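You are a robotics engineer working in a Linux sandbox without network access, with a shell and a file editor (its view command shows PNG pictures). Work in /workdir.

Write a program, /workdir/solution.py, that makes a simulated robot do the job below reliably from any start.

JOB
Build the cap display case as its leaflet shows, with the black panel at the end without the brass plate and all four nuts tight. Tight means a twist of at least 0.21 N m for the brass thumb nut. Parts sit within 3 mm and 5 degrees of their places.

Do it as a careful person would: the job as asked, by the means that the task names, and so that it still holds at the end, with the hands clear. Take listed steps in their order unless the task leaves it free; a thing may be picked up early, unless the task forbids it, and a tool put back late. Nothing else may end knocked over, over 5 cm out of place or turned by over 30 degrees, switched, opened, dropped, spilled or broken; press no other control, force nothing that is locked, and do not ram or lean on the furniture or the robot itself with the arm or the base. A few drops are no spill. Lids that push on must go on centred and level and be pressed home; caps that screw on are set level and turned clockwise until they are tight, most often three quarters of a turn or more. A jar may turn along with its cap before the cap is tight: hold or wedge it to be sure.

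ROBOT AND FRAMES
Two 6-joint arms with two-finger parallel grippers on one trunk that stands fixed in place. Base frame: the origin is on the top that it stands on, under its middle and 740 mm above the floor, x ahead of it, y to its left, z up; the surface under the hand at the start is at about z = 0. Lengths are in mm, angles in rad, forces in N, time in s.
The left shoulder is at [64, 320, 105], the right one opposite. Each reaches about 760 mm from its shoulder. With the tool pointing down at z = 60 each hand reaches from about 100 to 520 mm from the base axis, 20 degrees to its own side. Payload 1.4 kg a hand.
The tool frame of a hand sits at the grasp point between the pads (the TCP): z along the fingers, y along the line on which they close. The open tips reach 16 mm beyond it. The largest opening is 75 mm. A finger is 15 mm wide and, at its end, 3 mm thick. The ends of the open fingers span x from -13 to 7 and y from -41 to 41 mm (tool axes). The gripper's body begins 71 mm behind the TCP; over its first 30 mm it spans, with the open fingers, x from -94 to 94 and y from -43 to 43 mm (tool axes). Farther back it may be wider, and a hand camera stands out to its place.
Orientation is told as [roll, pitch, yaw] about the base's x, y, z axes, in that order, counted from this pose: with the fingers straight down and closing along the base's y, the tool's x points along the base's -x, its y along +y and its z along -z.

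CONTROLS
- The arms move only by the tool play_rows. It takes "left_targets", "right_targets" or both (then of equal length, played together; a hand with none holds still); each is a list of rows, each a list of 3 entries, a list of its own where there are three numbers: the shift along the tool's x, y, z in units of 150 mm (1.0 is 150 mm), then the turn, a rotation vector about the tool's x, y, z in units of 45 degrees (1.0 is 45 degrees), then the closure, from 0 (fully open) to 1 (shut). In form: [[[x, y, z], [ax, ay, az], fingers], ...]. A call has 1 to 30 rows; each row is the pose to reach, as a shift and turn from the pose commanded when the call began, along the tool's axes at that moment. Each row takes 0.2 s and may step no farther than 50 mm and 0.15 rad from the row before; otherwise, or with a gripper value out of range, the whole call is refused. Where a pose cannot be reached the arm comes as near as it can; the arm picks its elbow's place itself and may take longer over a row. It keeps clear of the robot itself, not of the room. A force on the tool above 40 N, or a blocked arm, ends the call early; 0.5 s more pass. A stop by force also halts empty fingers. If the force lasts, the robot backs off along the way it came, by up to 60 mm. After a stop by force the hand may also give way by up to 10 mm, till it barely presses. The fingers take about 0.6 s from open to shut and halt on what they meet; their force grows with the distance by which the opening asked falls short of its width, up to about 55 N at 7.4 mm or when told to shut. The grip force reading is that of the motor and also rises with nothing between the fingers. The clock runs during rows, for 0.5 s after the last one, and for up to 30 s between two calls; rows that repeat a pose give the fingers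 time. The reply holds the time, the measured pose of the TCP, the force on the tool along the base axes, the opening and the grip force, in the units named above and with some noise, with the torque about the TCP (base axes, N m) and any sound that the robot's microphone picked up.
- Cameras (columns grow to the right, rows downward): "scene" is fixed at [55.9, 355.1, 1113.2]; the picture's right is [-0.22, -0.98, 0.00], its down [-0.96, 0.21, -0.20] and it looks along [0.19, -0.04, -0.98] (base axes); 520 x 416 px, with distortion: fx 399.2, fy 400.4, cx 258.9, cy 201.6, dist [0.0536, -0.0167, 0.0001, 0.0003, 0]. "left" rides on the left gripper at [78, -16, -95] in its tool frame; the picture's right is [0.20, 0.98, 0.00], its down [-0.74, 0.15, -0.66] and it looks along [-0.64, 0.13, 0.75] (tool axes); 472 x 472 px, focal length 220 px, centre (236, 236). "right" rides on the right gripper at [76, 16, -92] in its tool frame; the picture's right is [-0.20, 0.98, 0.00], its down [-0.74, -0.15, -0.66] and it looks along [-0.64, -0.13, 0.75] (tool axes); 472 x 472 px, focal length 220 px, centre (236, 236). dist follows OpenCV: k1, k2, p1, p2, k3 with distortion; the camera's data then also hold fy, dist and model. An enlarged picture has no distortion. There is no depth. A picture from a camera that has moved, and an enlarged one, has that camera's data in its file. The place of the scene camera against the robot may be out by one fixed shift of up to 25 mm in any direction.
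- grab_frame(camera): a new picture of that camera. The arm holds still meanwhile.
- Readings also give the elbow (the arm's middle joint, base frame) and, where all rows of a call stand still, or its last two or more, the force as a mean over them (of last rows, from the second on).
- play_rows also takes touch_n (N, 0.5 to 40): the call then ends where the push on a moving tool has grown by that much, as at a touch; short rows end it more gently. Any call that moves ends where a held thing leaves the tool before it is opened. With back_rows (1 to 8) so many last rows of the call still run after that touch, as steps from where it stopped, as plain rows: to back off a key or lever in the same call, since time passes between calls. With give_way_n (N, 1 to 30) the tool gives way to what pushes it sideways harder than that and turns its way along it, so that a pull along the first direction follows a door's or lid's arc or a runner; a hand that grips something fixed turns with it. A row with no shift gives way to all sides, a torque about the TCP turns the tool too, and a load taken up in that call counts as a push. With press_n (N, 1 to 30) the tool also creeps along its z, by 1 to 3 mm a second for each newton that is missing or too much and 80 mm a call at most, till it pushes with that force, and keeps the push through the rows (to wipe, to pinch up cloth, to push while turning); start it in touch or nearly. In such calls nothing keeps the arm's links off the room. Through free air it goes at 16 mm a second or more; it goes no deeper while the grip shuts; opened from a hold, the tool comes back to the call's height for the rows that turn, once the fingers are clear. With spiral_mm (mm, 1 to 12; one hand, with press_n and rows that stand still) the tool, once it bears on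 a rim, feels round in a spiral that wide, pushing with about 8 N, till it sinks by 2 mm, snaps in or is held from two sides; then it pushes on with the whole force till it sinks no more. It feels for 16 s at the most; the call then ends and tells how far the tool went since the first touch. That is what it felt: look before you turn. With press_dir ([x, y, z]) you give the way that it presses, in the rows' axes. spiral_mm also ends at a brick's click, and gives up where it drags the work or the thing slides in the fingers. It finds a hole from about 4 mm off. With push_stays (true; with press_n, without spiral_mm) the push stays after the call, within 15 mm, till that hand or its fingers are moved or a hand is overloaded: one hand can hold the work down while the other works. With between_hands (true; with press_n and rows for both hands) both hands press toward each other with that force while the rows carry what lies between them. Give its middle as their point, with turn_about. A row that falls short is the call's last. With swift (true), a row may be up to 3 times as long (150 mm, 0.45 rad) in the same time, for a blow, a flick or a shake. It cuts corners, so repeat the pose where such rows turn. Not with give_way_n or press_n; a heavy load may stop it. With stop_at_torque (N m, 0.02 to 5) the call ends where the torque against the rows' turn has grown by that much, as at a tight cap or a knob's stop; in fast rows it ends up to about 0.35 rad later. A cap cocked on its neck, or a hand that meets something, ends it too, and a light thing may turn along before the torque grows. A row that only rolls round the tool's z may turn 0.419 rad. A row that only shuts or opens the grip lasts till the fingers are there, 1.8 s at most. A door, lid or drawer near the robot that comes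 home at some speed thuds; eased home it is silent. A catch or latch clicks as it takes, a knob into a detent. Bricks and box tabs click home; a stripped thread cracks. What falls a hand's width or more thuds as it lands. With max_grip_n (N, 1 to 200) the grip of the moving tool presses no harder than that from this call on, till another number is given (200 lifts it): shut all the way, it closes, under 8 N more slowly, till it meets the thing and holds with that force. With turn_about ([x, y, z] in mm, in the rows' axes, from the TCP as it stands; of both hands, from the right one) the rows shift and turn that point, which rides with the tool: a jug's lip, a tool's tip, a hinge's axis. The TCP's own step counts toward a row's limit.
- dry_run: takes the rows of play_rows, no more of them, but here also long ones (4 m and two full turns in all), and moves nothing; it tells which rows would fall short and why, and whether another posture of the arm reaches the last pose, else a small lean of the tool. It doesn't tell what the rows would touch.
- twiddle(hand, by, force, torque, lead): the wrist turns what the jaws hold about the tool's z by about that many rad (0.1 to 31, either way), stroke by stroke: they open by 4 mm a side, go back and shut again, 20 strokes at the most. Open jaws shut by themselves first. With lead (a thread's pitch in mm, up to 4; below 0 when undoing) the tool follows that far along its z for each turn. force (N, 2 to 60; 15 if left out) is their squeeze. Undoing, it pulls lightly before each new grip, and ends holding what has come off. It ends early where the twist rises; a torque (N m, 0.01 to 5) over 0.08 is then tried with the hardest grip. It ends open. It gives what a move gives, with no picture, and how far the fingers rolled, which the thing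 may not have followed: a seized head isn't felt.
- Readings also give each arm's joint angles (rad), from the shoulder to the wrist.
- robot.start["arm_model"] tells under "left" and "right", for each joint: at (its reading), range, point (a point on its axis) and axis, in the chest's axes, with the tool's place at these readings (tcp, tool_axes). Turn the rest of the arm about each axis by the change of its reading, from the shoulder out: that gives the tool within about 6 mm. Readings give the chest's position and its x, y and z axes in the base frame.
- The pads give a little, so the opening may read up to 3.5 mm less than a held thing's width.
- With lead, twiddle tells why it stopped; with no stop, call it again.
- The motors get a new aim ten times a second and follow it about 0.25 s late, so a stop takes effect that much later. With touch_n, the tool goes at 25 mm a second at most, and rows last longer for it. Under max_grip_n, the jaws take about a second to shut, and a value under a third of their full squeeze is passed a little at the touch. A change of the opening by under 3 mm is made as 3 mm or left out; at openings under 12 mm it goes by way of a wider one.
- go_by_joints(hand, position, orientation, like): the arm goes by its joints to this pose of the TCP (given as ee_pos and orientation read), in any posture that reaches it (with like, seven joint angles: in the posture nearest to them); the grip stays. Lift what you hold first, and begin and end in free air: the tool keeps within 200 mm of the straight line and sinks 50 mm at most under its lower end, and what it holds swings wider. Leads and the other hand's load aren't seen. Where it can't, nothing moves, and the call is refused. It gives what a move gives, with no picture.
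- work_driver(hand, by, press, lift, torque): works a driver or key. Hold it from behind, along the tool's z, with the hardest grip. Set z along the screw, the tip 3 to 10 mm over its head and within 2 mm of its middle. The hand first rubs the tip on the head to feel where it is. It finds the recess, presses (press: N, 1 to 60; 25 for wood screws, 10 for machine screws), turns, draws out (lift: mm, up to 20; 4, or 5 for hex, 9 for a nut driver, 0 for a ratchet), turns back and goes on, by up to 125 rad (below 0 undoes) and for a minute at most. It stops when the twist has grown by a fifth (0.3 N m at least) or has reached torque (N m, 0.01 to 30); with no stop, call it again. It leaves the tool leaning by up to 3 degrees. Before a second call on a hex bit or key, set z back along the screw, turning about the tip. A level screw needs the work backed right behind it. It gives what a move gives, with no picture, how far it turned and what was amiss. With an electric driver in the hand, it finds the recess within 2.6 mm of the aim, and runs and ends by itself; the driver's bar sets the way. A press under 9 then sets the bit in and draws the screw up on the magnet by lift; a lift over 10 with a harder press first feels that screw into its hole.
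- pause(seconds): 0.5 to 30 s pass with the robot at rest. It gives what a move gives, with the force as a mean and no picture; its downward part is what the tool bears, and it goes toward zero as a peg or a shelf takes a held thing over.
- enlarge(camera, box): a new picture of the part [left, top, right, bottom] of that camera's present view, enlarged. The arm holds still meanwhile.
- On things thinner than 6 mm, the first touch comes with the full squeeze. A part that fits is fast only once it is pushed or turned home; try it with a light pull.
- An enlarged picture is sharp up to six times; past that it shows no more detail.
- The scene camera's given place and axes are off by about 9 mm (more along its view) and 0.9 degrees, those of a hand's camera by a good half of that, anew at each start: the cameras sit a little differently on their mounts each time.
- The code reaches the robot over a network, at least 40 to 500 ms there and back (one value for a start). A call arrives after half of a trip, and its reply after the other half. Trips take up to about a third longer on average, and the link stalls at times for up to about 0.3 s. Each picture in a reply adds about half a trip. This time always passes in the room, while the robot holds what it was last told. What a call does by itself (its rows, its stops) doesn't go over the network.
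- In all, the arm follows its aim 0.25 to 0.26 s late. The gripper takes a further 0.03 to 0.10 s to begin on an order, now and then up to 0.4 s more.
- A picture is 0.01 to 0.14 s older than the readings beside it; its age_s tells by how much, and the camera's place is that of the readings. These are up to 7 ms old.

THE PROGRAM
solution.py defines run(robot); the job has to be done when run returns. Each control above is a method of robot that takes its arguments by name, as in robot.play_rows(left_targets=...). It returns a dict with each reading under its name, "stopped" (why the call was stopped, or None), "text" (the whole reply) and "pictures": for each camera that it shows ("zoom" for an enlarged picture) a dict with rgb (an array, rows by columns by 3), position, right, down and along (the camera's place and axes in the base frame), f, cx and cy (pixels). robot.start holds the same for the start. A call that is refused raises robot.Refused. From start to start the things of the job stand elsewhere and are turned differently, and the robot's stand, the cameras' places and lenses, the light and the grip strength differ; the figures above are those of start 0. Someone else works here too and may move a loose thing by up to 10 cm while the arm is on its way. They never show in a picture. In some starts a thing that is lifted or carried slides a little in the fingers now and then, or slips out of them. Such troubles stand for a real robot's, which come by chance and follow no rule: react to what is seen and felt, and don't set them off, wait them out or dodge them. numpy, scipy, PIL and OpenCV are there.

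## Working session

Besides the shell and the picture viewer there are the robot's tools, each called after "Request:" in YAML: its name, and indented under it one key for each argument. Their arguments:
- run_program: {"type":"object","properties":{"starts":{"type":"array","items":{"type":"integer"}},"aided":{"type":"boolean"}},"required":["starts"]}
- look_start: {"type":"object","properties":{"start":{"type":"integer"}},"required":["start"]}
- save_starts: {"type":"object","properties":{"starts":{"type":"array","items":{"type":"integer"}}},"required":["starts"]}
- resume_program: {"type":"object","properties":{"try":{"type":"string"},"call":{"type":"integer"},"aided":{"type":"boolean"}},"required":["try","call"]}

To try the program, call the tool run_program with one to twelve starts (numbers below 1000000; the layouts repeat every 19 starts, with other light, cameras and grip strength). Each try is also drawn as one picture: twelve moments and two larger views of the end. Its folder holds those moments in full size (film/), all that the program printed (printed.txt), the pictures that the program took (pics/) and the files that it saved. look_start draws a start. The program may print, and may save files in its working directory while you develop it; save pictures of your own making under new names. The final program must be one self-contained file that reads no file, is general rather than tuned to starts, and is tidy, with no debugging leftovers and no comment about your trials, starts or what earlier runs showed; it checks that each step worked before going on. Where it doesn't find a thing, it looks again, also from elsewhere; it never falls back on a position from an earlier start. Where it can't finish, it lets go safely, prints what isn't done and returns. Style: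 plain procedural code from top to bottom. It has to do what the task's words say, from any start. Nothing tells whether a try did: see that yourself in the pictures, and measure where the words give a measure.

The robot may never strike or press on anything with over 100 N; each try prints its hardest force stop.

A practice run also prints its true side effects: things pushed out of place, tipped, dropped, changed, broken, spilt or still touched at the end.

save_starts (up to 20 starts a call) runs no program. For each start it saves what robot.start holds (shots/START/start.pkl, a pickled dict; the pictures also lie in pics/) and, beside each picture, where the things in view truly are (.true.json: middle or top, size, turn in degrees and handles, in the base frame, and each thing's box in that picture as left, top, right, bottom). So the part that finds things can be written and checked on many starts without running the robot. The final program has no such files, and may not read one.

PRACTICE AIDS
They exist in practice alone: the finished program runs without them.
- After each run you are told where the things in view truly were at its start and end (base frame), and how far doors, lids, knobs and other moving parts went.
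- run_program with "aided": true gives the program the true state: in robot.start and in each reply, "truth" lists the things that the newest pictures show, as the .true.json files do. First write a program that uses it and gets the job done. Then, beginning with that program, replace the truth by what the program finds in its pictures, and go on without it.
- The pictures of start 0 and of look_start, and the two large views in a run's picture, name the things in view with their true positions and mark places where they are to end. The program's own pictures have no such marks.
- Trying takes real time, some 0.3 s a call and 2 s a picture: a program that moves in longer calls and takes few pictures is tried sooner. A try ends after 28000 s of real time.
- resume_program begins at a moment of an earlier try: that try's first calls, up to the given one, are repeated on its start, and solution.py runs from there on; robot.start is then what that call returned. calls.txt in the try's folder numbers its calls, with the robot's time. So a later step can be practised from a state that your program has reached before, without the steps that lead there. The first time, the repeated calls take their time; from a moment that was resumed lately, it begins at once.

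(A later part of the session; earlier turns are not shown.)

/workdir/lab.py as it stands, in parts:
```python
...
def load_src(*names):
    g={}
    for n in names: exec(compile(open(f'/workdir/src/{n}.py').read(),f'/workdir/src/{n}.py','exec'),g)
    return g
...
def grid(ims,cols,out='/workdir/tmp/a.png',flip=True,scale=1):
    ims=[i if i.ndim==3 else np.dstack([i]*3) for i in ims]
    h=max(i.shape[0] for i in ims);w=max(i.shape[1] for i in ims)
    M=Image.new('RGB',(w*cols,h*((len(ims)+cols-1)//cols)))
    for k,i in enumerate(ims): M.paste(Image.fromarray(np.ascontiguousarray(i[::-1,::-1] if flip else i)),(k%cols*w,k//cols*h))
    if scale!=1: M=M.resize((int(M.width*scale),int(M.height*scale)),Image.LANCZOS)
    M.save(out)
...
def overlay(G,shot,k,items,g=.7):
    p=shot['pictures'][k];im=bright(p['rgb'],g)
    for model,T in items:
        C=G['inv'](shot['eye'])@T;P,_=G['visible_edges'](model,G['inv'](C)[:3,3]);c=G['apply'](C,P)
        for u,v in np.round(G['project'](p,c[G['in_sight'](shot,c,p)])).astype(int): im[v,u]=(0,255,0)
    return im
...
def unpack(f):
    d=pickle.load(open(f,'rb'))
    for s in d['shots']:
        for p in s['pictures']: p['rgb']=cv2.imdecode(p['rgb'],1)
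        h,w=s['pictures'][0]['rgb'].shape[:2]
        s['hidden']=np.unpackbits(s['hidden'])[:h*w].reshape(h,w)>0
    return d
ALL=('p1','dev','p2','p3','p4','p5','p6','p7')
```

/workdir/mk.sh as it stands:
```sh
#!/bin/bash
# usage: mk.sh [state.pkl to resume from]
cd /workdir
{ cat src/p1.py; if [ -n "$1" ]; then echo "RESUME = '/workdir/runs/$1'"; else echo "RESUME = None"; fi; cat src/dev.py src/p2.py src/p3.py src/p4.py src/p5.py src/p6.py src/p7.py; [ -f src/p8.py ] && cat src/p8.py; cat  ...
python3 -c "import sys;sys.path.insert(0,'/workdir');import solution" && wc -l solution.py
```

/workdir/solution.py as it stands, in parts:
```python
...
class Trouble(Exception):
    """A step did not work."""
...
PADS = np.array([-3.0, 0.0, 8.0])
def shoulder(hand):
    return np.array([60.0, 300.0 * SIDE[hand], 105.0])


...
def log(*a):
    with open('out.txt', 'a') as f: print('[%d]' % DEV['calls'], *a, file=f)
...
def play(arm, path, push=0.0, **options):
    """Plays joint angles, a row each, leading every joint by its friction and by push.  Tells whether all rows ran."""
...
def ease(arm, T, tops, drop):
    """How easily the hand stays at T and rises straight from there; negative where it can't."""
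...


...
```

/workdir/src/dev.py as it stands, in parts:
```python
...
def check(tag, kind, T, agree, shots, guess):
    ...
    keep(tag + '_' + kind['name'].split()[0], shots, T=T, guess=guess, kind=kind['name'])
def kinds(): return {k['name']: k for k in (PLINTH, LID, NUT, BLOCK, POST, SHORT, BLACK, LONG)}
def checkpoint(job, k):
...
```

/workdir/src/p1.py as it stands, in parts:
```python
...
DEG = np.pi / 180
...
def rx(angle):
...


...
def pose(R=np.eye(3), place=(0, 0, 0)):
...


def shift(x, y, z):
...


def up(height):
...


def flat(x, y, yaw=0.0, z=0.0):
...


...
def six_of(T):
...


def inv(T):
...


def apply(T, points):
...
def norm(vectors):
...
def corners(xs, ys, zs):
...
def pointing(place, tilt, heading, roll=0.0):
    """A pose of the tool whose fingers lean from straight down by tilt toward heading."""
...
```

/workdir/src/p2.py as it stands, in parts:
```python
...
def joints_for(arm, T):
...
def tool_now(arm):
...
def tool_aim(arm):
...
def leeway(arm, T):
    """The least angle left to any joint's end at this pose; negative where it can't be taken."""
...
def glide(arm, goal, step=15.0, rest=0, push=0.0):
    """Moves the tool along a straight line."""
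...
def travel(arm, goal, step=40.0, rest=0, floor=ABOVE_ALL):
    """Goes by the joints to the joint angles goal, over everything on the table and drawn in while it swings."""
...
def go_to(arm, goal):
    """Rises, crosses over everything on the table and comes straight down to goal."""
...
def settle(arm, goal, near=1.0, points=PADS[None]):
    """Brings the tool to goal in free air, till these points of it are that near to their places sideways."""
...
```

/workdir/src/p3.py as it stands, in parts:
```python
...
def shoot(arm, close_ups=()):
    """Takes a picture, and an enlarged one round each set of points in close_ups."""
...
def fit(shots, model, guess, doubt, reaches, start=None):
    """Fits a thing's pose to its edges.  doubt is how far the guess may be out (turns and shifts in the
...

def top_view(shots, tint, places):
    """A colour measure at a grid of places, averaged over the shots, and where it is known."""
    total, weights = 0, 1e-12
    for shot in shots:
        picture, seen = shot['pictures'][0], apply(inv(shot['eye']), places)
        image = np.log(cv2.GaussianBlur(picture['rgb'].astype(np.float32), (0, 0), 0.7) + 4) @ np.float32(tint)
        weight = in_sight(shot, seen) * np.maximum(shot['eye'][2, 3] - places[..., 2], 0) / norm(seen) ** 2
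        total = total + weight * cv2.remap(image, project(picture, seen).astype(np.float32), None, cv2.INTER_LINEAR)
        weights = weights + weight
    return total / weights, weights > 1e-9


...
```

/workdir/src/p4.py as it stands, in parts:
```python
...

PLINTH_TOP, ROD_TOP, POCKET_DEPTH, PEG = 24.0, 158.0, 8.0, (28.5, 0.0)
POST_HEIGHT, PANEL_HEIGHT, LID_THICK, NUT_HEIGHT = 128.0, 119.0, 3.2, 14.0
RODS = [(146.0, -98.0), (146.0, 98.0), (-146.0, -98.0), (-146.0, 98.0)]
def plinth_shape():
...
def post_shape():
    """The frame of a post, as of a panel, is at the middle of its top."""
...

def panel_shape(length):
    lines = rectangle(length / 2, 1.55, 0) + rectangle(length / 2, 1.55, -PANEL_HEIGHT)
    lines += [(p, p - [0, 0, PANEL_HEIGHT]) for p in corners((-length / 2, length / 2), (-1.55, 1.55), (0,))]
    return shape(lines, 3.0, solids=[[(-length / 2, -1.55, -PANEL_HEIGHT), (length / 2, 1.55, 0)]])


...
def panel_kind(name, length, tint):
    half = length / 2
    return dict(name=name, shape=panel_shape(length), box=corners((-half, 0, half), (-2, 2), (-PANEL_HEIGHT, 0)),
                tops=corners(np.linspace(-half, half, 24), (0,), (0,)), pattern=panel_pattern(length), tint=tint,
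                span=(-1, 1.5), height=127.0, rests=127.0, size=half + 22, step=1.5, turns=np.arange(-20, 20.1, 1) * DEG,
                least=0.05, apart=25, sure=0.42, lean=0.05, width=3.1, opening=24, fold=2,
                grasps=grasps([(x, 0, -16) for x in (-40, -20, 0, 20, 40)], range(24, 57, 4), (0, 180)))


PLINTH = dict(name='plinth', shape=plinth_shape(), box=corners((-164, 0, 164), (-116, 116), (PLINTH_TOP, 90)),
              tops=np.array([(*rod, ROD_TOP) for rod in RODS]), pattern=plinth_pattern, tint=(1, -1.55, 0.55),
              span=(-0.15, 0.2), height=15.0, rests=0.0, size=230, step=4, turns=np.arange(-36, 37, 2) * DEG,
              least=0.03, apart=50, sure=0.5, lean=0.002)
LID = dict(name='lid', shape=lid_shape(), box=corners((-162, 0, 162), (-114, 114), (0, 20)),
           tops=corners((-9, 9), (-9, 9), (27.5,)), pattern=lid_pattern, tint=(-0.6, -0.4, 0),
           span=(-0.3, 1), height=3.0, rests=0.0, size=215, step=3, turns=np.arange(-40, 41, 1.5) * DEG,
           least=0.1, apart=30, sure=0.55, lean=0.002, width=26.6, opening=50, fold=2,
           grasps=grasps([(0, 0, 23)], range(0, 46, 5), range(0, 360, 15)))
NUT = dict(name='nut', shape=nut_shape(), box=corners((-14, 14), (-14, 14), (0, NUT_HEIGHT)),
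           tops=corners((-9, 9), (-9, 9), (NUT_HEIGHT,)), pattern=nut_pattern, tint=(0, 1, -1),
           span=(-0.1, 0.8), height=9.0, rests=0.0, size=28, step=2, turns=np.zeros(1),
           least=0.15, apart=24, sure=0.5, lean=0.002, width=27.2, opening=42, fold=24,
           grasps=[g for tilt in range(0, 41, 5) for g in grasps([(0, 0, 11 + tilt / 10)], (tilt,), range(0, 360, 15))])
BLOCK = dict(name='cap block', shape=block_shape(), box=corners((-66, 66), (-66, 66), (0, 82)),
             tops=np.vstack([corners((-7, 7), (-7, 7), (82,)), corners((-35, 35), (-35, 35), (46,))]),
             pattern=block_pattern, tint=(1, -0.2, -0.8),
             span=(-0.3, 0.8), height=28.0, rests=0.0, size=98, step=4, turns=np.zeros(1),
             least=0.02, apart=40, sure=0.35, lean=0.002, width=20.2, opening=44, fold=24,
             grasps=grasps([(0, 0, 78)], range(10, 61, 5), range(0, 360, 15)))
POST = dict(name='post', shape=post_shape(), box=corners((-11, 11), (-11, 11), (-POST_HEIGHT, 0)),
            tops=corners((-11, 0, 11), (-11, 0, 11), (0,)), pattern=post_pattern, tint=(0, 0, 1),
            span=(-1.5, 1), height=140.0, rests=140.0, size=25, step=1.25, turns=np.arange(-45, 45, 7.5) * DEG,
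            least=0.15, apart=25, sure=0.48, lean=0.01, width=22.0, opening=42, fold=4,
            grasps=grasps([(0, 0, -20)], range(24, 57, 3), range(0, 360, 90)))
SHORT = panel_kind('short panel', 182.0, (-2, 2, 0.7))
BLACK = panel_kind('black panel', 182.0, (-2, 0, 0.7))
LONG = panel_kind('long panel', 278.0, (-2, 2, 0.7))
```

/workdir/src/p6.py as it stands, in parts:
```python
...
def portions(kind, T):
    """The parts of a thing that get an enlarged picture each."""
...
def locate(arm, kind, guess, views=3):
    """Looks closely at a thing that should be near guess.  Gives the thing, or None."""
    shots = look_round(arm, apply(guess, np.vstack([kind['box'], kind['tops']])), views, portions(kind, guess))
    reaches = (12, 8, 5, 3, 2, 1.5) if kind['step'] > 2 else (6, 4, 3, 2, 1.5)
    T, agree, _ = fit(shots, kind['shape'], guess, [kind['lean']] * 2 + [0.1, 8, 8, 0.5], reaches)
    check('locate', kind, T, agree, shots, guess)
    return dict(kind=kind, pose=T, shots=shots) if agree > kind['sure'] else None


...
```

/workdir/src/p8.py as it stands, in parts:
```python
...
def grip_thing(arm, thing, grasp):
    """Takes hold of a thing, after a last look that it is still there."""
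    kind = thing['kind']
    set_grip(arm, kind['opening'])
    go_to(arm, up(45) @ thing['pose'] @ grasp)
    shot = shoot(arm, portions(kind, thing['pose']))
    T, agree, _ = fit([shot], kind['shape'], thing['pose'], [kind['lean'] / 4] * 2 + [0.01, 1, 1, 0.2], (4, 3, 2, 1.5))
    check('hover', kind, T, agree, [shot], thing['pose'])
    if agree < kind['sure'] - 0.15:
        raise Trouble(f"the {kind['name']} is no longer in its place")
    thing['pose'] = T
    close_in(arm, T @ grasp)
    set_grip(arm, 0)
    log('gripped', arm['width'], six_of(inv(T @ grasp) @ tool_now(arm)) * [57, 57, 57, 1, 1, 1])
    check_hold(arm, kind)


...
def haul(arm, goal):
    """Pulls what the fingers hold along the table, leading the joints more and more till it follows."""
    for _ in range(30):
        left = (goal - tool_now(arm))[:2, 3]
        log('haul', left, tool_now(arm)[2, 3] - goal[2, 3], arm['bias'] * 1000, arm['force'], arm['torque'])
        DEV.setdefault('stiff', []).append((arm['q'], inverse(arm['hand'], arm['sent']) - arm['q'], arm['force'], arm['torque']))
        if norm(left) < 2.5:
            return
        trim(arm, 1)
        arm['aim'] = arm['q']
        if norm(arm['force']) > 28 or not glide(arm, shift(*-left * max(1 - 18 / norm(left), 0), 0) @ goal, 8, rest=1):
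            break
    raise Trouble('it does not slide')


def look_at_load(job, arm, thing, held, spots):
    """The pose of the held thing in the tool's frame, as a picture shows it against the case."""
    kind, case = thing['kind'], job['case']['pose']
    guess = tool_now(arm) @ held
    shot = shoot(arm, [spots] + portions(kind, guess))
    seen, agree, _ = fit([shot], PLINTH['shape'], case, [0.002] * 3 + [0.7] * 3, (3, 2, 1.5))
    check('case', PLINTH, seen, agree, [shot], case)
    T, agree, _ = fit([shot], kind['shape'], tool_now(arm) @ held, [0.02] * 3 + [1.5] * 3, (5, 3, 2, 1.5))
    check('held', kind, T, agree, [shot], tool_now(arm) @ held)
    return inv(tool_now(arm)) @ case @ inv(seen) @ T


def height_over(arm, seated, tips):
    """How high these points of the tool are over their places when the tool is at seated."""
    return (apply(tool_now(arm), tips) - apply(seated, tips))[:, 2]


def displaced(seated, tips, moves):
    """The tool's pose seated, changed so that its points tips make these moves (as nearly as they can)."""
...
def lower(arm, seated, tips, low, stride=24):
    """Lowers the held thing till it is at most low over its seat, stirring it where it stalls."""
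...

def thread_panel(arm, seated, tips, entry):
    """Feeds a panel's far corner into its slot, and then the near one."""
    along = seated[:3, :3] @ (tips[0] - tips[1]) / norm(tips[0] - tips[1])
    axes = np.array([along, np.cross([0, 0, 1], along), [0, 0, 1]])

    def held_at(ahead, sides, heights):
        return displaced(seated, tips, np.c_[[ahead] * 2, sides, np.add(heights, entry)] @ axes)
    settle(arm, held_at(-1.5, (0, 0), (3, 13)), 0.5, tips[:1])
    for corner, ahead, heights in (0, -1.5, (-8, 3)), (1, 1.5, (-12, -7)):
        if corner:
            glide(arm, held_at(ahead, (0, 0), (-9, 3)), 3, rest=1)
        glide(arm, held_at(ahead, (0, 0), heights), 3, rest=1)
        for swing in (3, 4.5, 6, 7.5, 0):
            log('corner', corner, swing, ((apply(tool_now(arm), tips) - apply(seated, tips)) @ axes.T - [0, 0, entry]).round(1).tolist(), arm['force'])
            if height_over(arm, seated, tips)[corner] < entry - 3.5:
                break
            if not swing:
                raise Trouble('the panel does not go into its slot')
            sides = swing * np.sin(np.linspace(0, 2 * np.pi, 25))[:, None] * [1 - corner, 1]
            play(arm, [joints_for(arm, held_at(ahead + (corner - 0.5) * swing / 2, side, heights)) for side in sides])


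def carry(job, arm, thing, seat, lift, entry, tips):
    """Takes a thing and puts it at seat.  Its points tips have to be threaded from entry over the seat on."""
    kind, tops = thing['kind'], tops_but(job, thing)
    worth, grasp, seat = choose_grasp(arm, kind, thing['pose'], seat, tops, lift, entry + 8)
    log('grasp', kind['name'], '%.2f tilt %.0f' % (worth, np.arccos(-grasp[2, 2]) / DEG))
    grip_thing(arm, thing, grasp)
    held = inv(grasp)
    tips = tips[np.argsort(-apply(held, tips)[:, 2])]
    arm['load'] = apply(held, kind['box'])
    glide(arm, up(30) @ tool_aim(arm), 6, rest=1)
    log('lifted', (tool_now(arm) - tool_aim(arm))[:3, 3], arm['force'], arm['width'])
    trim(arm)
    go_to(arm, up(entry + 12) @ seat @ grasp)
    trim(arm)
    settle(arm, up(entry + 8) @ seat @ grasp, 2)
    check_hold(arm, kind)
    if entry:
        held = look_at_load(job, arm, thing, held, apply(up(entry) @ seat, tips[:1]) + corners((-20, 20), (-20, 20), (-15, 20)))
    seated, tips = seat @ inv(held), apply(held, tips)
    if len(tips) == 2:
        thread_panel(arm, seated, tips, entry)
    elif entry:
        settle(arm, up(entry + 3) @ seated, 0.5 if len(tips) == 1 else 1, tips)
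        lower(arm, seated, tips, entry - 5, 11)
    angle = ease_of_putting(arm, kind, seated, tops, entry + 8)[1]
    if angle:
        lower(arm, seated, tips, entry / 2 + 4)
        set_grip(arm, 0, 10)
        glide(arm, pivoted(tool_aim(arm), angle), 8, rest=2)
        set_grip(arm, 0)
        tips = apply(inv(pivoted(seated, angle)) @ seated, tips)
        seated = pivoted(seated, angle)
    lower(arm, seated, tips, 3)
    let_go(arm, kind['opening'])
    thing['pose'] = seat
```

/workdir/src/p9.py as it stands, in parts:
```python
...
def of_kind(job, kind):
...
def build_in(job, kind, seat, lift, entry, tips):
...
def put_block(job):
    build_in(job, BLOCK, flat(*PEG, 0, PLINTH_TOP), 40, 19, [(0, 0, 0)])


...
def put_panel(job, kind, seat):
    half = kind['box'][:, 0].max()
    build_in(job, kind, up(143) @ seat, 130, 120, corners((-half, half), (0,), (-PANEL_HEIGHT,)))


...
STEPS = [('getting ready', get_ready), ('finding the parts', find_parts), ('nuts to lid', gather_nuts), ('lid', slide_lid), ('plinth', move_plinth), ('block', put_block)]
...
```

```bash
cd /workdir && python3 - <<'EOF'
p=open('src/p4.py').read()
p=p.replace("(28.5, 0.0)","(35.0, 0.0)")
p=p.replace('''def panel_shape(''','''def posted_shape():
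    """The plinth with its four posts."""
    plinth, post = plinth_shape(), post_shape()
    tops = [np.array([*rod, POST_TOP]) for rod in RODS]
    points = np.vstack([plinth['straight'][0]] + [post['straight'][0] + top for top in tops])
    ways = np.vstack([plinth['straight'][1]] + [post['straight'][1]] * 4)
    return dict(straight=(points, ways), turned=plinth['turned'], solids=np.vstack([plinth['solids']] + [post['solids'] + top for top in tops]))


def panel_shape(''')
p=p.replace("PLINTH_TOP, ROD_TOP, POCKET_DEPTH, PEG = 24.0, 158.0, 8.0,","PLINTH_TOP, POST_TOP, ROD_TOP, PEG = 24.0, 144.0, 158.0,")
p=p.replace("LID = dict(","POSTED = dict(PLINTH, shape=posted_shape())\nLID = dict(")
open('src/p4.py','w').write(p)

p=open('src/p3.py').read()
p=p.replace('''def top_view(''','''def best_fit(shots, kind, guess, doubt, reaches):
    """The best of several fits for a panel, whose edges are easily taken for each other; else the one fit."""
    starts = (-12, -8, -4, 0, 4, 8, 12) if kind['width'] < 5 else (0,)
    fits = [fit(shots, kind['shape'], guess, doubt, reaches, guess @ shift(x, 0, 0))[:2] for x in starts]
    return max(fits, key=lambda result: result[1])


def top_view(''')
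open('src/p3.py','w').write(p)
p=open('src/p4.py').read()
p=p.replace("least=0.03, apart=50, sure=0.5, lean=0.002)","least=0.03, apart=50, sure=0.5, lean=0.002, width=12.0)")
open('src/p4.py','w').write(p)
EOF
cat > tmp/t.py <<'EOF'
import sys;sys.path.insert(0,'.')
from lab import *
G=load_src(*ALL,'p8');globals().update(G)
d=unpack('runs/021_start0/k0861_held_short.pkl');c=unpack('runs/021_start0/k0861_case_plinth.pkl')
for m in (PLINTH,POSTED):
    T,a,_=fit(c['shots'],m['shape'],c['guess'],[.002]*3+[1.2]*3,(5,3,2,1.5));print(six_of(inv(c['guess'])@T)*[57,57,57,1,1,1],a)
for x in (-12,-8,-4,0,4,8,12):
    t0=time.time();T,a,_=fit(d['shots'],SHORT['shape'],d['guess'],[.02]*3+[3,1,2],(3,2,1.5),d['guess']@shift(x,0,0));print(x,six_of(inv(d['guess'])@T)*[57,57,57,1,1,1],a,time.time()-t0)
for f in ('016_start0/k0294_locate_black','016_start0/k0277_locate_short','016_start0/k0260_locate_long'):
  d=unpack('runs/%s.pkl'%f);K=kinds()[d['kind']];print(f)
  for x in (-12,-8,-4,0,4,8,12):
    t0=time.time();T,a,_=fit(d['shots'],K['shape'],d['guess'],[.05,.01,.1,8,8,.5],(6,4,3,2,1.5),d['guess']@shift(x,0,0));print(x,six_of(inv(d['guess'])@T)*[57,57,57,1,1,1],a,time.time()-t0)
R=dict(hand='right',fault=np.zeros(18))
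for pl,t,h in (((260,-170,300),55,75),((240,-170,310),55,70),((280,-180,310),52,80)): T=pointing(pl,t*DEG,h*DEG);print(leeway(R,T),joints_for(R,T))
EOF
OMP_NUM_THREADS=1 python3 tmp/t.py
```

```text
[-0.01  0.13 -0.01  0.48 -0.44  0.43] 0.5571076950022255
[ 0.01  0.1  -0.02 -0.32 -0.87  0.2 ] 0.6773751678344975
-12 [ -1.01   0.17   0.46 -10.05   1.35  -0.04] 0.5661707439945197 0.02314138412475586
-8 [-0.24 -1.14 -0.02 -8.38 -0.59  3.05] 0.6896299470945731 0.021040678024291992
-4 [-0.34 -0.67  0.22 -2.06 -0.32  2.51] 0.7842894479583361 0.018657207489013672
0 [-0.34 -0.66  0.22 -2.03 -0.31  2.48] 0.7916684235740257 0.01886582374572754
4 [-0.48 -0.35  0.34  2.61  0.09  1.82] 0.8618317453145254 0.019052505493164062
8 [-0.42  0.12  0.53  7.07  0.    1.7 ] 0.7480559798534072 0.019207477569580078
12 [-0.44  0.09  0.53  7.09  0.02  1.73] 0.7601865761269447 0.021545886993408203
016_start0/k0294_locate_black
-12 [  0.83  -0.17   0.47 -16.51  -1.98  -0.18] 0.616767902066101 0.08056879043579102
-8 [  0.66  -0.23   0.32 -11.13  -2.    -0.2 ] 0.568974216333721 0.08383488655090332
-4 [ 0.73 -0.3   0.2  -5.27 -2.06 -0.14] 0.5480036686566236 0.08501410484313965
0 [ 0.68 -0.22  0.31 -0.3  -1.96 -0.16] 0.5319557720822387 0.09192132949829102
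4 [ 0.68 -0.25  0.35  4.41 -1.92 -0.11] 0.5105334639439214 0.08616042137145996
8 [ 0.69 -0.29  0.25  8.24 -1.96 -0.09] 0.5240331323041822 0.0848398208618164
12 [ 0.74 -0.2   0.22 11.33 -1.94 -0.12] 0.5351788045784657 0.08840084075927734
016_start0/k0277_locate_short
-12 [ 0.74 -0.35  0.41 -9.54 -0.56  1.02] 0.6543497185592626 0.08594155311584473
-8 [ 0.74 -0.29  0.55 -6.75 -0.47  1.02] 0.6378320184844933 0.08806896209716797
-4 [ 0.76 -0.22  0.53  0.32 -0.4   1.04] 0.7229741157717111 0.08659100532531738
0 [ 0.76 -0.24  0.49  0.38 -0.42  1.05] 0.7334277215679084 0.08383703231811523
4 [ 0.76 -0.29  0.47  0.52 -0.43  1.07] 0.7370887112047058 0.08248591423034668
8 [ 0.72 -0.34  0.46  5.55 -0.41  1.11] 0.6506437497158929 0.0852975845336914
12 [ 0.71 -0.3   0.42 10.43 -0.39  1.14] 0.5931941270943542 0.08146452903747559
016_start0/k0260_locate_long
-12 [ 1.17 -0.   -0.22 -6.79 -0.27  0.1 ] 0.6561635028531181 0.08111262321472168
-8 [ 1.2   0.01 -0.22 -5.27 -0.35  0.15] 0.6955201181086565 0.0796060562133789
-4 [ 1.18 -0.1  -0.35 -4.99 -0.27  0.09] 0.6805003051315824 0.08003902435302734
0 [ 1.18 -0.12 -0.39 -4.61 -0.21  0.03] 0.6792117862768986 0.08492875099182129
4 [ 1.08  0.5   0.57  1.62 -0.27  0.12] 0.5745273973210174 0.08446407318115234
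8 [ 1.2  -0.09 -0.33  7.16 -0.43  0.19] 0.5520057700764616 0.08012819290161133
12 [ 1.2  -0.01 -0.26 14.01 -0.45  0.16] 0.5337926755735296 0.07680511474609375
0.10508195959382971 [ 0.13 -0.35  1.55  1.43  0.86  0.94]
0.1510648089638149 [ 0.18 -0.45  1.57  1.38  0.79  0.78]
-0.11906812477752426 [ 0.09 -0.16  1.32  1.65  0.87  1.16]
```

```bash
cd /workdir && cat > tmp/t.py <<'EOF'
import sys;sys.path.insert(0,'.')
from lab import *
G=load_src(*ALL,'p8');globals().update(G)
d=unpack('runs/016_start0/k0294_locate_black.pkl');K=BLACK
T,a=best_fit(d['shots'],K,d['guess']@shift(-12,-2,0),[.05,.01,.1,8,8,.5],(6,4,3,2,1.5));print(six_of(inv(d['guess'])@T)*[57,57,57,1,1,1],a)
grid([overlay(G,s,k,[(K['shape'],T)]) for s in d['shots'] for k in (1,2)],3)
EOF
OMP_NUM_THREADS=1 python3 tmp/t.py
```

```text
[  0.68  -0.16   0.45 -16.54  -2.    -0.22] 0.6186195912390102
```

View /workdir/tmp/a.png

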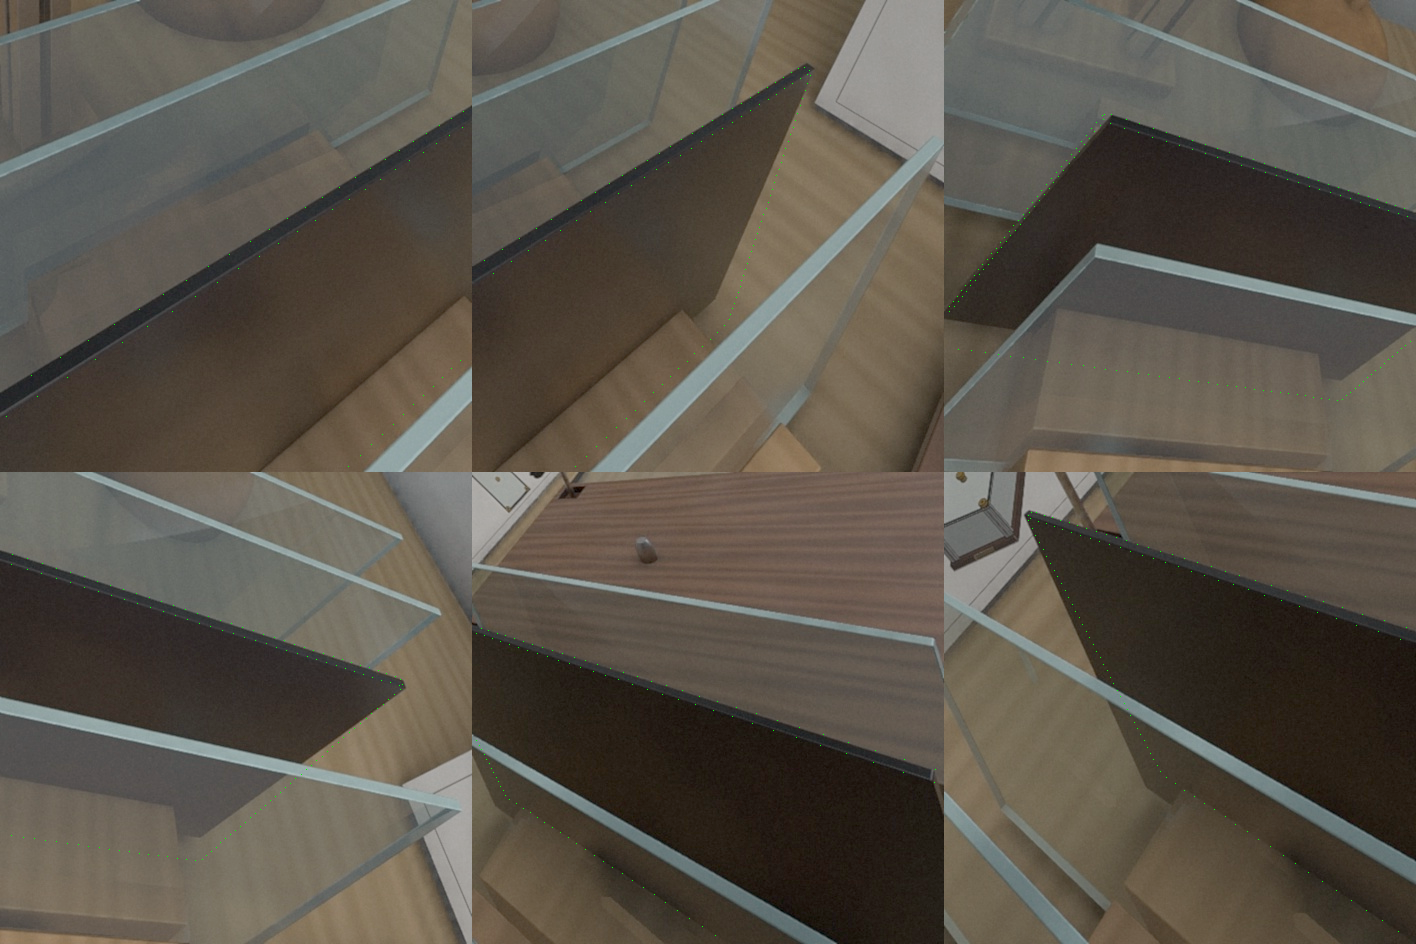

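```bash
cd /workdir && python3 - <<'EOF'
p=open('src/p3.py').read()
a=p.index('def best_fit');b=p.index('def top_view')
p=p[:a]+'''def best_fit(shots, kind, guess, doubt, reaches):
    """The best of the fits that start from each of the kind's changes in turn, and its agreement."""
    T, agree, _ = fit(shots, kind['shape'], guess, doubt, reaches)
    for changes in kind['changes']:
        fits = [fit(shots, kind['shape'], guess, doubt, reaches[-4:], T @ change)[:2] for change in changes]
        T, agree = max(fits + [(T, agree)], key=lambda result: result[1])
    return T, agree


'''+p[b:]
open('src/p3.py','w').write(p)
p=open('src/p4.py').read()
p=p.replace("sure=0.5, lean=0.002, width=12.0)","sure=0.5, lean=(0.002, 0.002), changes=[])")
p=p.replace("lean=0.002, width","lean=(0.002, 0.002), changes=[], width").replace("lean=0.01, width","lean=(0.01, 0.01), changes=[], width")
p=p.replace("lean=0.05, width=3.1,","lean=(0.06, 0.003), changes=[leans, shifts] * 2, width=3.1,")
p=p.replace("    half = length / 2\n    return dict(name=name","    half = length / 2\n    leans, shifts = [pose(rx(a * DEG)) for a in (-6, -4, -2, 2, 4, 6)], [shift(x, 0, 0) for x in (-12, -8, -4, 4, 8, 12)]\n    return dict(name=name")
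open('src/p4.py','w').write(p)
p=open('src/p6.py').read()
p=p.replace("T, agree, _ = fit(shots, kind['shape'], guess, [kind['lean']] * 2 + [0.1, 8, 8, 0.5], reaches)","T, agree = best_fit(shots, kind, guess, [*kind['lean'], 0.1, 8, 8, 0.5], reaches)")
open('src/p6.py','w').write(p)
p=open('src/p8.py').read()
p=p.replace("[kind['lean'] / 4] * 2 + [0.01, 1, 1, 0.2]","[*np.divide(kind['lean'], 6), 0.01, 1, 1, 0.2]")
p=p.replace("go_to(arm, up(45) @ thing['pose'] @ grasp)","go_to(arm, thing['pose'] @ up(45) @ grasp)")
p=p.replace("glide(arm, up(30) @ tool_aim(arm), 6, rest=1)","glide(arm, thing['pose'] @ up(30) @ grasp, 6, rest=1)")
a=p.index('def look_at_load');b=p.index('def height_over')
p=p[:a]+'''def shot_at_case(job, arm, close_ups):
    """A shot whose camera's place is put right by where the case shows in it."""
    shot, case = shoot(arm, close_ups), job['case']['pose']
    seen, agree, _ = fit([shot], job['case']['kind']['shape'], case, [0.002] * 3 + [1.2] * 3, (5, 3, 2, 1.5))
    check('case_' + arm['hand'], job['case']['kind'], seen, agree, [shot], case)
    return dict(shot, eye=case @ inv(seen) @ shot['eye'])


def look_at_load(job, arms, kind, held, targets):
    """The pose of the thing in the first arm's tool frame, as these arms' cameras show it against the case."""
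    guess = tool_now(arms[0]) @ held
    close_ups = [target + corners((-20, 20), (-20, 20), (-15, 20)) for target in targets] + portions(kind, guess)
    shots = [shot_at_case(job, arm, close_ups) for arm in arms]
    T, agree = best_fit(shots, kind, guess, [0.02] * 3 + [2] * 3, (8, 5, 3, 2, 1.5))
    check('held', kind, T, agree, shots, guess)
    if len(shots) > 1: check('own', kind, *best_fit(shots[:1], kind, guess, [0.02] * 3 + [2] * 3, (8, 5, 3, 2, 1.5)), [], guess)
    return inv(tool_now(arms[0])) @ T


'''+p[b:]
p=p.replace("held = look_at_load(job, arm, thing, held, apply(up(entry) @ seat, tips[:1]) + corners((-20, 20), (-20, 20), (-15, 20)))","held = look_at_load(job, [arm] + [job['right']] * (len(tips) == 2), kind, held, apply(up(entry) @ seat, tips))")
p=p.replace("if norm(left) < 2.5:","if norm(left) < 3.5:")
p=p.replace("(0, -1.5, (-8, 3))","(0, -2, (-8, 3))").replace("in (0, -1.5, (-8, 3))","in (0, -2, (-8, 3))").replace("settle(arm, held_at(-1.5,","settle(arm, held_at(-2,")
open('src/p8.py','w').write(p)
p=open('src/p9.py').read()
p=p.replace("flat(*PEG, 0, PLINTH_TOP), 40, 19","flat(*PEG, 0, PLINTH_TOP), 40, 18")
p=p.replace("    half = kind['box'][:, 0].max()\n","""    half, watcher = kind['box'][:, 0].max(), job['right']
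    job['case']['kind'] = POSTED
    travel(watcher, joints_for(watcher, pointing((240, -170, 310), 55 * DEG, 70 * DEG)))
    if not job.get('refound'):
        job['refound'] = 1
        for t in of_kind(job, SHORT) + of_kind(job, BLACK) + of_kind(job, LONG): t['pose'] = locate(job['left'], t['kind'], t['pose'])['pose']
""")
open('src/p9.py','w').write(p)
p=open('src/dev.py').read()
p=p.replace("(PLINTH, LID, NUT, BLOCK, POST, SHORT, BLACK, LONG)}","(POSTED, PLINTH, LID, NUT, BLOCK, POST, SHORT, BLACK, LONG)}")
open('src/dev.py','w').write(p)
EOF
grep -n "0, -2" src/p8.py; ./mk.sh 021_start0/state10.pkl; grep -c . runs/021_start0/calls.txt; tail -1 runs/021_start0/calls.txt
```

```text
128:    for corner, ahead, heights in (0, -2, (-8, 3)), (1, 1.5, (-12, -7)):
1410 solution.py
868
868 1475.4 s play_rows
```

Request:
resume_program:
  try: "021_start0"
  call: 842
  aided: true

```text
start 0: the program ran to its end; ended at 1826 s after 268 calls; force stops 0; side effects: case right is still touched; picture: runs/022_start0/film.png
truly, at the start (base frame, mm): case plinth middle [320.0, 211.0, 79.0], turned -90.0 degrees; slotted post middle [209.0, 619.0, 76.0], turned -90.0 degrees; slotted post middle [273.0, 619.0, 76.0], turned -90.0 degrees; slotted post middle [209.0, 555.0, 76.0], turned -90.0 degrees; slotted post middle [273.0, 555.0, 76.0], turned -90.0 degrees; short panel middle [290.0, 363.0, 67.0], turned -5.0 degrees; back panel middle [291.0, 400.0, 67.0], turned -6.0 degrees; long panel middle [297.0, 438.0, 67.0], turned -5.0 degrees; long panel middle [301.0, 476.0, 67.0], turned -5.0 degrees; cap block middle [422.0, 610.0, 41.0], turned -149.0 degrees; case lid middle [343.0, -39.0, 14.0], turned -89.0 degrees; brass thumb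 nut middle [228.0, -262.0, 7.0], turned 114.0 degrees; brass thumb nut middle [343.0, -258.0, 7.0], turned 48.0 degrees; brass thumb nut middle [566.0, -202.0, 7.0], turned -19.0 degrees; brass thumb nut middle [438.0, -247.0, 7.0], turned -150.0 degrees; button tin middle [388.0, -425.0, 13.0], turned -90.0 degrees
truly, at the end (base frame, mm): case plinth middle [302.0, 99.0, 79.0], turned -76.0 degrees; slotted post middle [184.0, -31.0, 80.0], turned 104.0 degrees; slotted post middle [422.0, 228.0, 80.0], turned -76.0 degrees; slotted post middle [468.0, 38.0, 80.0], turned -167.0 degrees; slotted post middle [137.0, 160.0, 80.0], turned -166.0 degrees; short panel middle [161.0, 64.0, 84.0], turned -76.0 degrees; back panel middle [446.0, 133.0, 84.0], turned -76.0 degrees; long panel middle [327.0, 3.0, 84.0], turned 14.0 degrees; long panel middle [279.0, 192.0, 197.0], turned 14.0 degrees; cap block middle [336.0, 107.0, 65.0], turned 76.0 degrees; case lid middle [356.0, -155.0, 14.0], turned -84.0 degrees; brass thumb nut middle [301.0, -209.0, 10.0], turned 120.0 degrees; brass thumb nut middle [292.0, -112.0, 10.0], turned 56.0 degrees; brass thumb nut middle [408.0, -100.0, 10.0], turned -18.0 degrees; brass thumb nut middle [422.0, -198.0, 10.0], turned -130.0 degrees; panel holder middle [295.0, 422.0, 14.0], turned -95.0 degrees
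Not done: panel, as the panel does not go into its slot.
calls 1110 real 606
```

```bash
cd /workdir && cut -c1-170 runs/022_start0/out.txt
```

```text
[842] STEP 10 panel
[855] locate short panel [282.4 359.3 127.6] d [2.6 0.1 0.2] [ 0.2  0.1 -0.4] yaw -5.1 lean [-0.4 -3.4] agree 0.84 err[3. 0.]
[867] locate black panel [284.5 395.3 126.4] d [3.7 0.1 0. ] [-13.1   0.3  -0.4] yaw -5.4 lean [-0.6 -4.3] agree 0.89 err[2. 0.]
[879] locate long panel [290.7 434.4 126.6] d [ 2.6 -0.1 -0.5] [ 0.8 -0.6 -0.5] yaw -5.3 lean [-0.3 -3.4] agree 0.85 err[ 2. -0.]
[891] locate long panel [293.3 472.6 127. ] d [ 2.4 -0.1 -0. ] [ 0.7 -0.  -0.1] yaw -5.3 lean [-0.5 -3.5] agree 0.85 err[ 3. -0.]
[891] grasp short panel 0.16 tilt 32
[897] hover short panel [283.2 358.3 127.6] d [ 0.9 -0.  -0.4] [ 0.8 -0.9  0. ] yaw -5.5 lean [-0.5 -4.3] agree 0.75 err[2. 0.]
[900] gripped 2.5 [-0.03 -0.    0.48  0.12 -1.21  0.26]
[901] lifted [-1.67  0.69 -2.73] [-0.5  0.  -0.9] 2.5
[909] case_left plinth [298.   98.3   0.3] d [ 0.   0.1 -0. ] [-0.1 -0.6  0.3] yaw 13.8 lean [0.1 0. ] agree 0.69 err[-2.  1.]
[914] case_right plinth [298.6  97.8   0.6] d [-0.1  0.  -0.1] [ 0.3 -1.2  0.6] yaw 13.8 lean [-0.  0.] agree 0.78 err[-3.  1.]
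[914] held short panel [154.8  63.1 270.5] d [-0.1 -0.3 -0.1] [-0.  -0.8 -0.5] yaw -76.3 lean [0.1 0.4] agree 0.87 err[-1.  1.]
[914] own short panel [155.2  63.  271.8] d [-0.5  0.3  0.1] [ 0.1 -0.3  0.9] yaw -76.0 lean [ 0.7 -0.1] agree 0.84 err[-1.  1.]
[927] corner 0 3 [[-2.6, 0.3, -4.1], [-2.4, -0.1, 5.6]] [-0.3  0.2  0.6]
[929] corner 1 3 [[0.6, 0.6, -9.1], [0.7, -0.3, -4.4]] [-0.5  0.1  0.5]
[929] lower 115.6 [[0.7, -0.4, 110.9], [-0.2, -0.7, 115.6]] [-0.5  0.1  0.5] 2.5
[930] lower 95.6 [[-0.0, -0.1, 95.6], [-0.2, -0.2, 94.3]] [-0.2 -1.2  0.1] 2.5
[931] lower 74.9 [[0.8, 0.0, 74.9], [0.3, -0.1, 74.0]] [ 0.3 -2.1 -0.1] 2.5
[932] lower 53.9 [[0.5, 0.5, 53.9], [-0.3, 0.3, 53.1]] [ 0.1 -1.6  0. ] 2.5
[933] lower 32.4 [[0.8, 0.6, 32.4], [-0.3, 0.3, 31.5]] [0.4 0.  1.1] 2.5
[934] lower 11.6 [[0.2, 0.3, 11.6], [-0.8, 0.1, 10.8]] [ 0.6 -0.7  0.4] 2.5
[935] lower 1.1 [[0.3, 0.2, 1.1], [-0.7, -0.1, -0.1]] [-0.1 -0.7  2.6] 2.5
[951] locate short panel [155.2  66.6 143. ] d [-0.1 -0.2  0.3] [-2.9 -0.3  0.1] yaw -75.8 lean [-0.   0.2] agree 0.91 err[-1. -1.]
[951] CHECKPOINT 11 real 459 s
[951] STEP 11 panel
[951] grasp black panel 0.07 tilt 48
[958] hover black panel [285.3 395.5 126.3] d [ 0.1  0.  -0.1] [ 0.7  0.3 -0. ] yaw -5.5 lean [-0.6 -4.4] agree 0.81 err[ 1. -0.]
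[961] gripped 2.2 [-0.16 -0.12  0.16  0.15  0.09 -0.22]
[962] lifted [-0.57 -0.76 -6.46] [-0.5 -0.6 -1.2] 2.2
[972] case_left plinth [297.9  97.5   0.3] d [ 0.1 -0.1  0. ] [-0.4 -1.4  0.3] yaw 13.9 lean [-0.2 -0.1] agree 0.60 err[-2.  2.]
[977] case_right plinth [299.4  98.5  -0. ] d [-0.1 -0.1 -0.3] [ 1.2 -0.8 -0.1] yaw 13.5 lean [-0.1  0. ] agree 0.72 err[-3.  0.]
[977] held black panel [441.5 135.6 270.8] d [-0.4  0.2  0.2] [-1.3  0.9 -0.3] yaw -75.8 lean [ 0.6 -0.4] agree 0.91 err[-1. -2.]
[977] own black panel [442.5 133.7 269.6] d [-0.5  0.3 -0.1] [ 0.8  1.5 -1.4] yaw -76.0 lean [ 0.8 -0.6] agree 0.83 err[-1. -0.]
[984] corner 0 3 [[-3.8, 0.1, -6.1], [-3.5, -0.3, 4.9]] [ 2.2 -0.2  0.8]
[986] corner 1 3 [[-0.5, 0.4, -11.8], [-0.4, 0.5, -5.4]] [ 2.  -0.8  0.7]
[986] lower 114.6 [[0.3, 0.6, 108.2], [0.4, 0.5, 114.6]] [ 2.  -0.8  0.7] 2.2
[987] lower 91.6 [[-0.0, 1.7, 90.1], [1.2, 2.0, 91.6]] [ 2.5 -0.3  0.8] 2.2
[988] lower 70.1 [[0.4, 1.7, 69.0], [1.4, 1.9, 70.1]] [ 1.7 -0.6  0.7] 2.2
[989] lower 48.9 [[0.2, 1.4, 48.1], [1.4, 1.7, 48.9]] [ 2.2 -0.1 -0.6] 2.2
[990] lower 29.2 [[1.1, 0.3, 29.2], [1.5, 0.4, 28.4]] [ 1.  -0.1 -0.1] 2.2
[991] lower 10.8 [[1.8, -0.4, 10.8], [2.1, -0.4, 9.3]] [ 1.3 -0.1  0.3] 2.2
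[992] lower 4.3 [[1.9, -0.0, 4.3], [2.0, 0.0, 2.5]] [1.5 0.3 1.3] 2.2
[993] STIR 1 [4.27 2.52]
[994] lower 1.7 [[2.3, 0.8, 1.7], [1.7, 0.6, 0.5]] [ 1.2 -0.2  1.1] 2.2
[1010] locate black panel [438.9 136.3 144. ] d [ 0.2 -0.1 -0.2] [-2.5 -0.1  0.9] yaw -76.3 lean [-0.2  0. ] agree 0.80 err[ 1. -4.]
[1010] CHECKPOINT 12 real 515 s
[1010] STEP 12 panel
[1010] grasp long panel 0.05 tilt 52
[1016] hover long panel [291.1 433.1 126.6] d [ 0.2 -0.  -0.2] [ 0.5 -1.3  0.1] yaw -5.5 lean [-0.3 -3.7] agree 0.92 err[2. 1.]
[1019] gripped 2.5 [-0.08 -0.16 -0.01 -0.33  0.49 -0.25]
[1020] lifted [-3.18 -1.4  -6.2 ] [ 0.2 -0.5 -2.9] 2.5
[1031] case_left plinth [299.   99.    0.1] d [-0.   0.   0.1] [ 0.9 -0.2  0.1] yaw 14.0 lean [-0.  0.] agree 0.64 err[-3. -0.]
[1036] case_right plinth [298.8  97.3   0.5] d [-0.1  0.  -0.2] [ 0.3 -1.8  0.5] yaw 13.7 lean [-0.   0.1] agree 0.60 err[-3.  2.]
[1036] held long panel [319.2   4.  269.4] d [-0.2  0.1 -0. ] [-1.2  0.1 -1.3] yaw 13.8 lean [0.  0.5] agree 0.87 err[-2. -1.]
[1036] own long panel [320.1   4.1 270.3] d [-0.3  0.5  0.1] [-0.2 -0.  -0.5] yaw 13.9 lean [0.3 0.6] agree 0.90 err[-2. -1.]
[1049] corner 0 3 [[-2.9, 0.3, -10.3], [-2.6, 0.3, 1.6]] [ 1.8 -1.5  0.8]
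[1051] corner 1 3 [[-0.2, 0.3, -16.6], [-0.0, 0.1, -7.2]] [ 1.3 -2.2 -0.4]
[1051] lower 112.8 [[-0.3, 0.2, 103.4], [-0.2, 0.1, 112.8]] [ 1.3 -2.2 -0.4] 2.5
[1052] lower 88.7 [[-0.9, -0.5, 85.2], [-0.7, -1.3, 88.7]] [ 0.8 -1.9  0.5] 2.5
[1053] lower 64.0 [[-1.1, -0.6, 60.5], [-1.0, -0.9, 64.0]] [ 1.3 -1.2  0.3] 2.5
[1054] lower 40.6 [[-1.1, -0.9, 37.4], [-1.0, -1.1, 40.6]] [ 1.  -1.8 -1.7] 2.5
[1055] lower 15.3 [[-1.5, -0.1, 12.1], [-1.5, -0.3, 15.3]] [ 1.3 -1.7 -0.7] 2.5
[1056] lower 0.8 [[0.4, -0.1, 0.6], [0.6, -0.8, 0.8]] [ 1.1 -1.2  3.4] 2.5
[1073] locate long panel [326.1   4.9 143.1] d [6.  0.1 0.3] [4.8 0.  0.1] yaw 14.2 lean [ 1.5 -5.8] agree 0.80 err[-4. -8.]
[1073] CHECKPOINT 13 real 563 s
[1073] STEP 13 panel
[1073] grasp long panel 0.14 tilt 36
[1079] hover long panel [293.1 471.3 126.8] d [ 0.5  0.  -0. ] [-0.1 -1.3 -0. ] yaw -5.4 lean [-0.5 -4. ] agree 0.86 err[ 3. -1.]
[1082] gripped 2.5 [0.09 0.09 0.1  0.56 0.81 0.55]
[1083] lifted [-1.96 -1.65 -7.2 ] [-0.1  0.4 -1.9] 2.5
[1092] case_left plinth [299.2  98.7  -0.2] d [0.  0.1 0.1] [ 1.1 -0.5 -0.2] yaw 14.0 lean [ 0. -0.] agree 0.70 err[-3.  0.]
[1097] case_right plinth [298.7  96.9   0.5] d [-0.1 -0.  -0.3] [ 0.2 -2.1  0.5] yaw 13.6 lean [-0.1  0. ] agree 0.63 err[-3.  2.]
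[1097] held long panel [274.1 193.8 271.3] d [-0.3  0.1  0.1] [0.5 0.8 0.2] yaw 13.9 lean [-0.   0.6] agree 0.89 err[ 0. -1.]
[1097] own long panel [273.4 193.6 271.4] d [-0.3  0.   0.1] [-0.2  0.8  0.4] yaw 13.9 lean [-0.1  0.5] agree 0.93 err[ 1. -1.]
[1104] corner 0 3 [[-4.0, 1.8, -8.5], [-3.6, 1.8, 4.6]] [ 0.6 -0.4 -0.1]
[1106] corner 1 3 [[-3.4, -0.8, -7.3], [-3.3, 1.6, -0.2]] [1.8 0.7 4.4]
[1107] corner 1 4.5 [[-2.1, 0.4, -9.8], [-2.0, 1.7, -1.6]] [ 1.2 -0.5  2.3]
[1108] corner 1 6 [[-2.5, 0.6, -11.6], [-2.3, 2.6, -2.0]] [ 0.3 -0.9  1.2]
[1109] corner 1 7.5 [[-1.3, 0.5, -10.9], [-1.2, 3.2, -3.3]] [ 0.5 -1.1  3.8]
[1110] corner 1 0 [[-1.1, -0.2, -10.8], [-1.0, -1.2, -3.2]] [-0.2 -2.   1.3]
[1110] TROUBLE the panel does not go into its slot
```

```bash
cd /workdir && python3 - <<'EOF'
p=open('src/p8.py').read()
a=p.index('def thread_panel');b=p.index('def carry')
p=p[:a]+'''def thread_panel(arm, seated, tips, entry):
    """Feeds a panel's far corner into its slot, and then the near one."""
    along = seated[:3, :3] @ (tips[0] - tips[1]) / norm(tips[0] - tips[1])
    axes = np.array([along, np.cross([0, 0, 1], along), [0, 0, 1]])

    def corners_now():
        return (apply(tool_now(arm), tips) - apply(seated, tips)) @ axes.T - [0, 0, entry]

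    def held_at(ahead, sides, heights):
        return displaced(seated, tips, np.c_[[ahead] * 2, sides, np.add(heights, entry)] @ axes)

    def sweep(ahead, swings, heights):
        turns = np.linspace(0, 2 * np.pi, int(4 * max(swings)) + 5)
        play(arm, [joints_for(arm, held_at(ahead, np.sin(turn) * np.array(swings), heights)) for turn in turns])

    def drops(corner, ahead, sides, heights):
        glide(arm, held_at(ahead, sides, heights), 3, rest=1)
        log('corner', corner, sides, corners_now().round(1).tolist(), arm['force'])
        if corners_now()[corner, 2] > -3.5:
            sweep(ahead, (5 - 5 * corner, 5), heights)
            log('swept', corners_now().round(1).tolist(), arm['force'])
        return corners_now()[corner, 2] < -3.5

    for ahead, side in (-1, 0), (-2, 0), (-3, 1.2), (-3, -1.2):
        settle(arm, held_at(ahead, (side, side), (3, 14)), 0.6, tips[:1])
        if drops(0, ahead, (side, side), (-8, 3)):
            break
    else:
        raise Trouble('the panel does not go into its far slot')
    for side in 0, 0, 1.2, -1.2:
        glide(arm, held_at(1, (0, side), (-9, 4)), 3)
        sweep(3.5, (2.5, 0), (-9, 4))
        ahead, far_side, _ = corners_now()[0]
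        log('pushed', corners_now().round(1).tolist(), arm['force'])
        settle(arm, held_at(ahead, (far_side, side), (-9, 3)), 0.7, tips[1:])
        if drops(1, ahead + 2, (far_side, side), (-13, -8)):
            return
    raise Trouble('the panel does not go into its near slot')


'''+p[b:]
p=p.replace("lower(arm, seated, tips, 3)","lower(arm, seated, tips, 4.5)")
open('src/p8.py','w').write(p)
p=open('src/p9.py').read()
a=p.index("    if not job.get('refound')");b=p.index("    build_in(job, kind, up(143)")
p=p[:a]+p[b:]
open('src/p9.py','w').write(p)
EOF
cat > src/e3.py <<'EOF'
def nut_grasp(tilt, heading):
    return pointing((0, 0, 11 + tilt / DEG / 10), tilt, heading) @ shift(*-PADS)
def stroke_plan(arm, seat, tops):
    bearing = np.arctan2(*(seat[:3, 3] - shoulder(arm['hand']))[1::-1])
    best = -9, None, None
    for tilt in np.arange(15, 41, 5) * DEG:
        free = [h for h in bearing + np.arange(55, -56, -5) * DEG if ease(arm, seat @ nut_grasp(tilt, h), tops, 16) > 0.06]
        log(tilt / DEG, (np.array(free) - bearing) / DEG)
        if free and np.ptp(free) - tilt > best[0]:
            best = np.ptp(free) - tilt, tilt, np.array(free)
    return best[1:]
def exp(job):
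    arm = job['left']
    for rod in RODS:
        seat = flat(*apply(job['case']['pose'], (*rod, 0))[:2], 0, 147.2)
        log(rod, stroke_plan(arm, seat, apply(job['case']['pose'], PLINTH['tops']))[0] / DEG)
STEPS += [('exp', exp)]
EOF
./mk.sh 022_start0/state13.pkl; cat src/e3.py >> solution.py
```

```text
1425 solution.py
```

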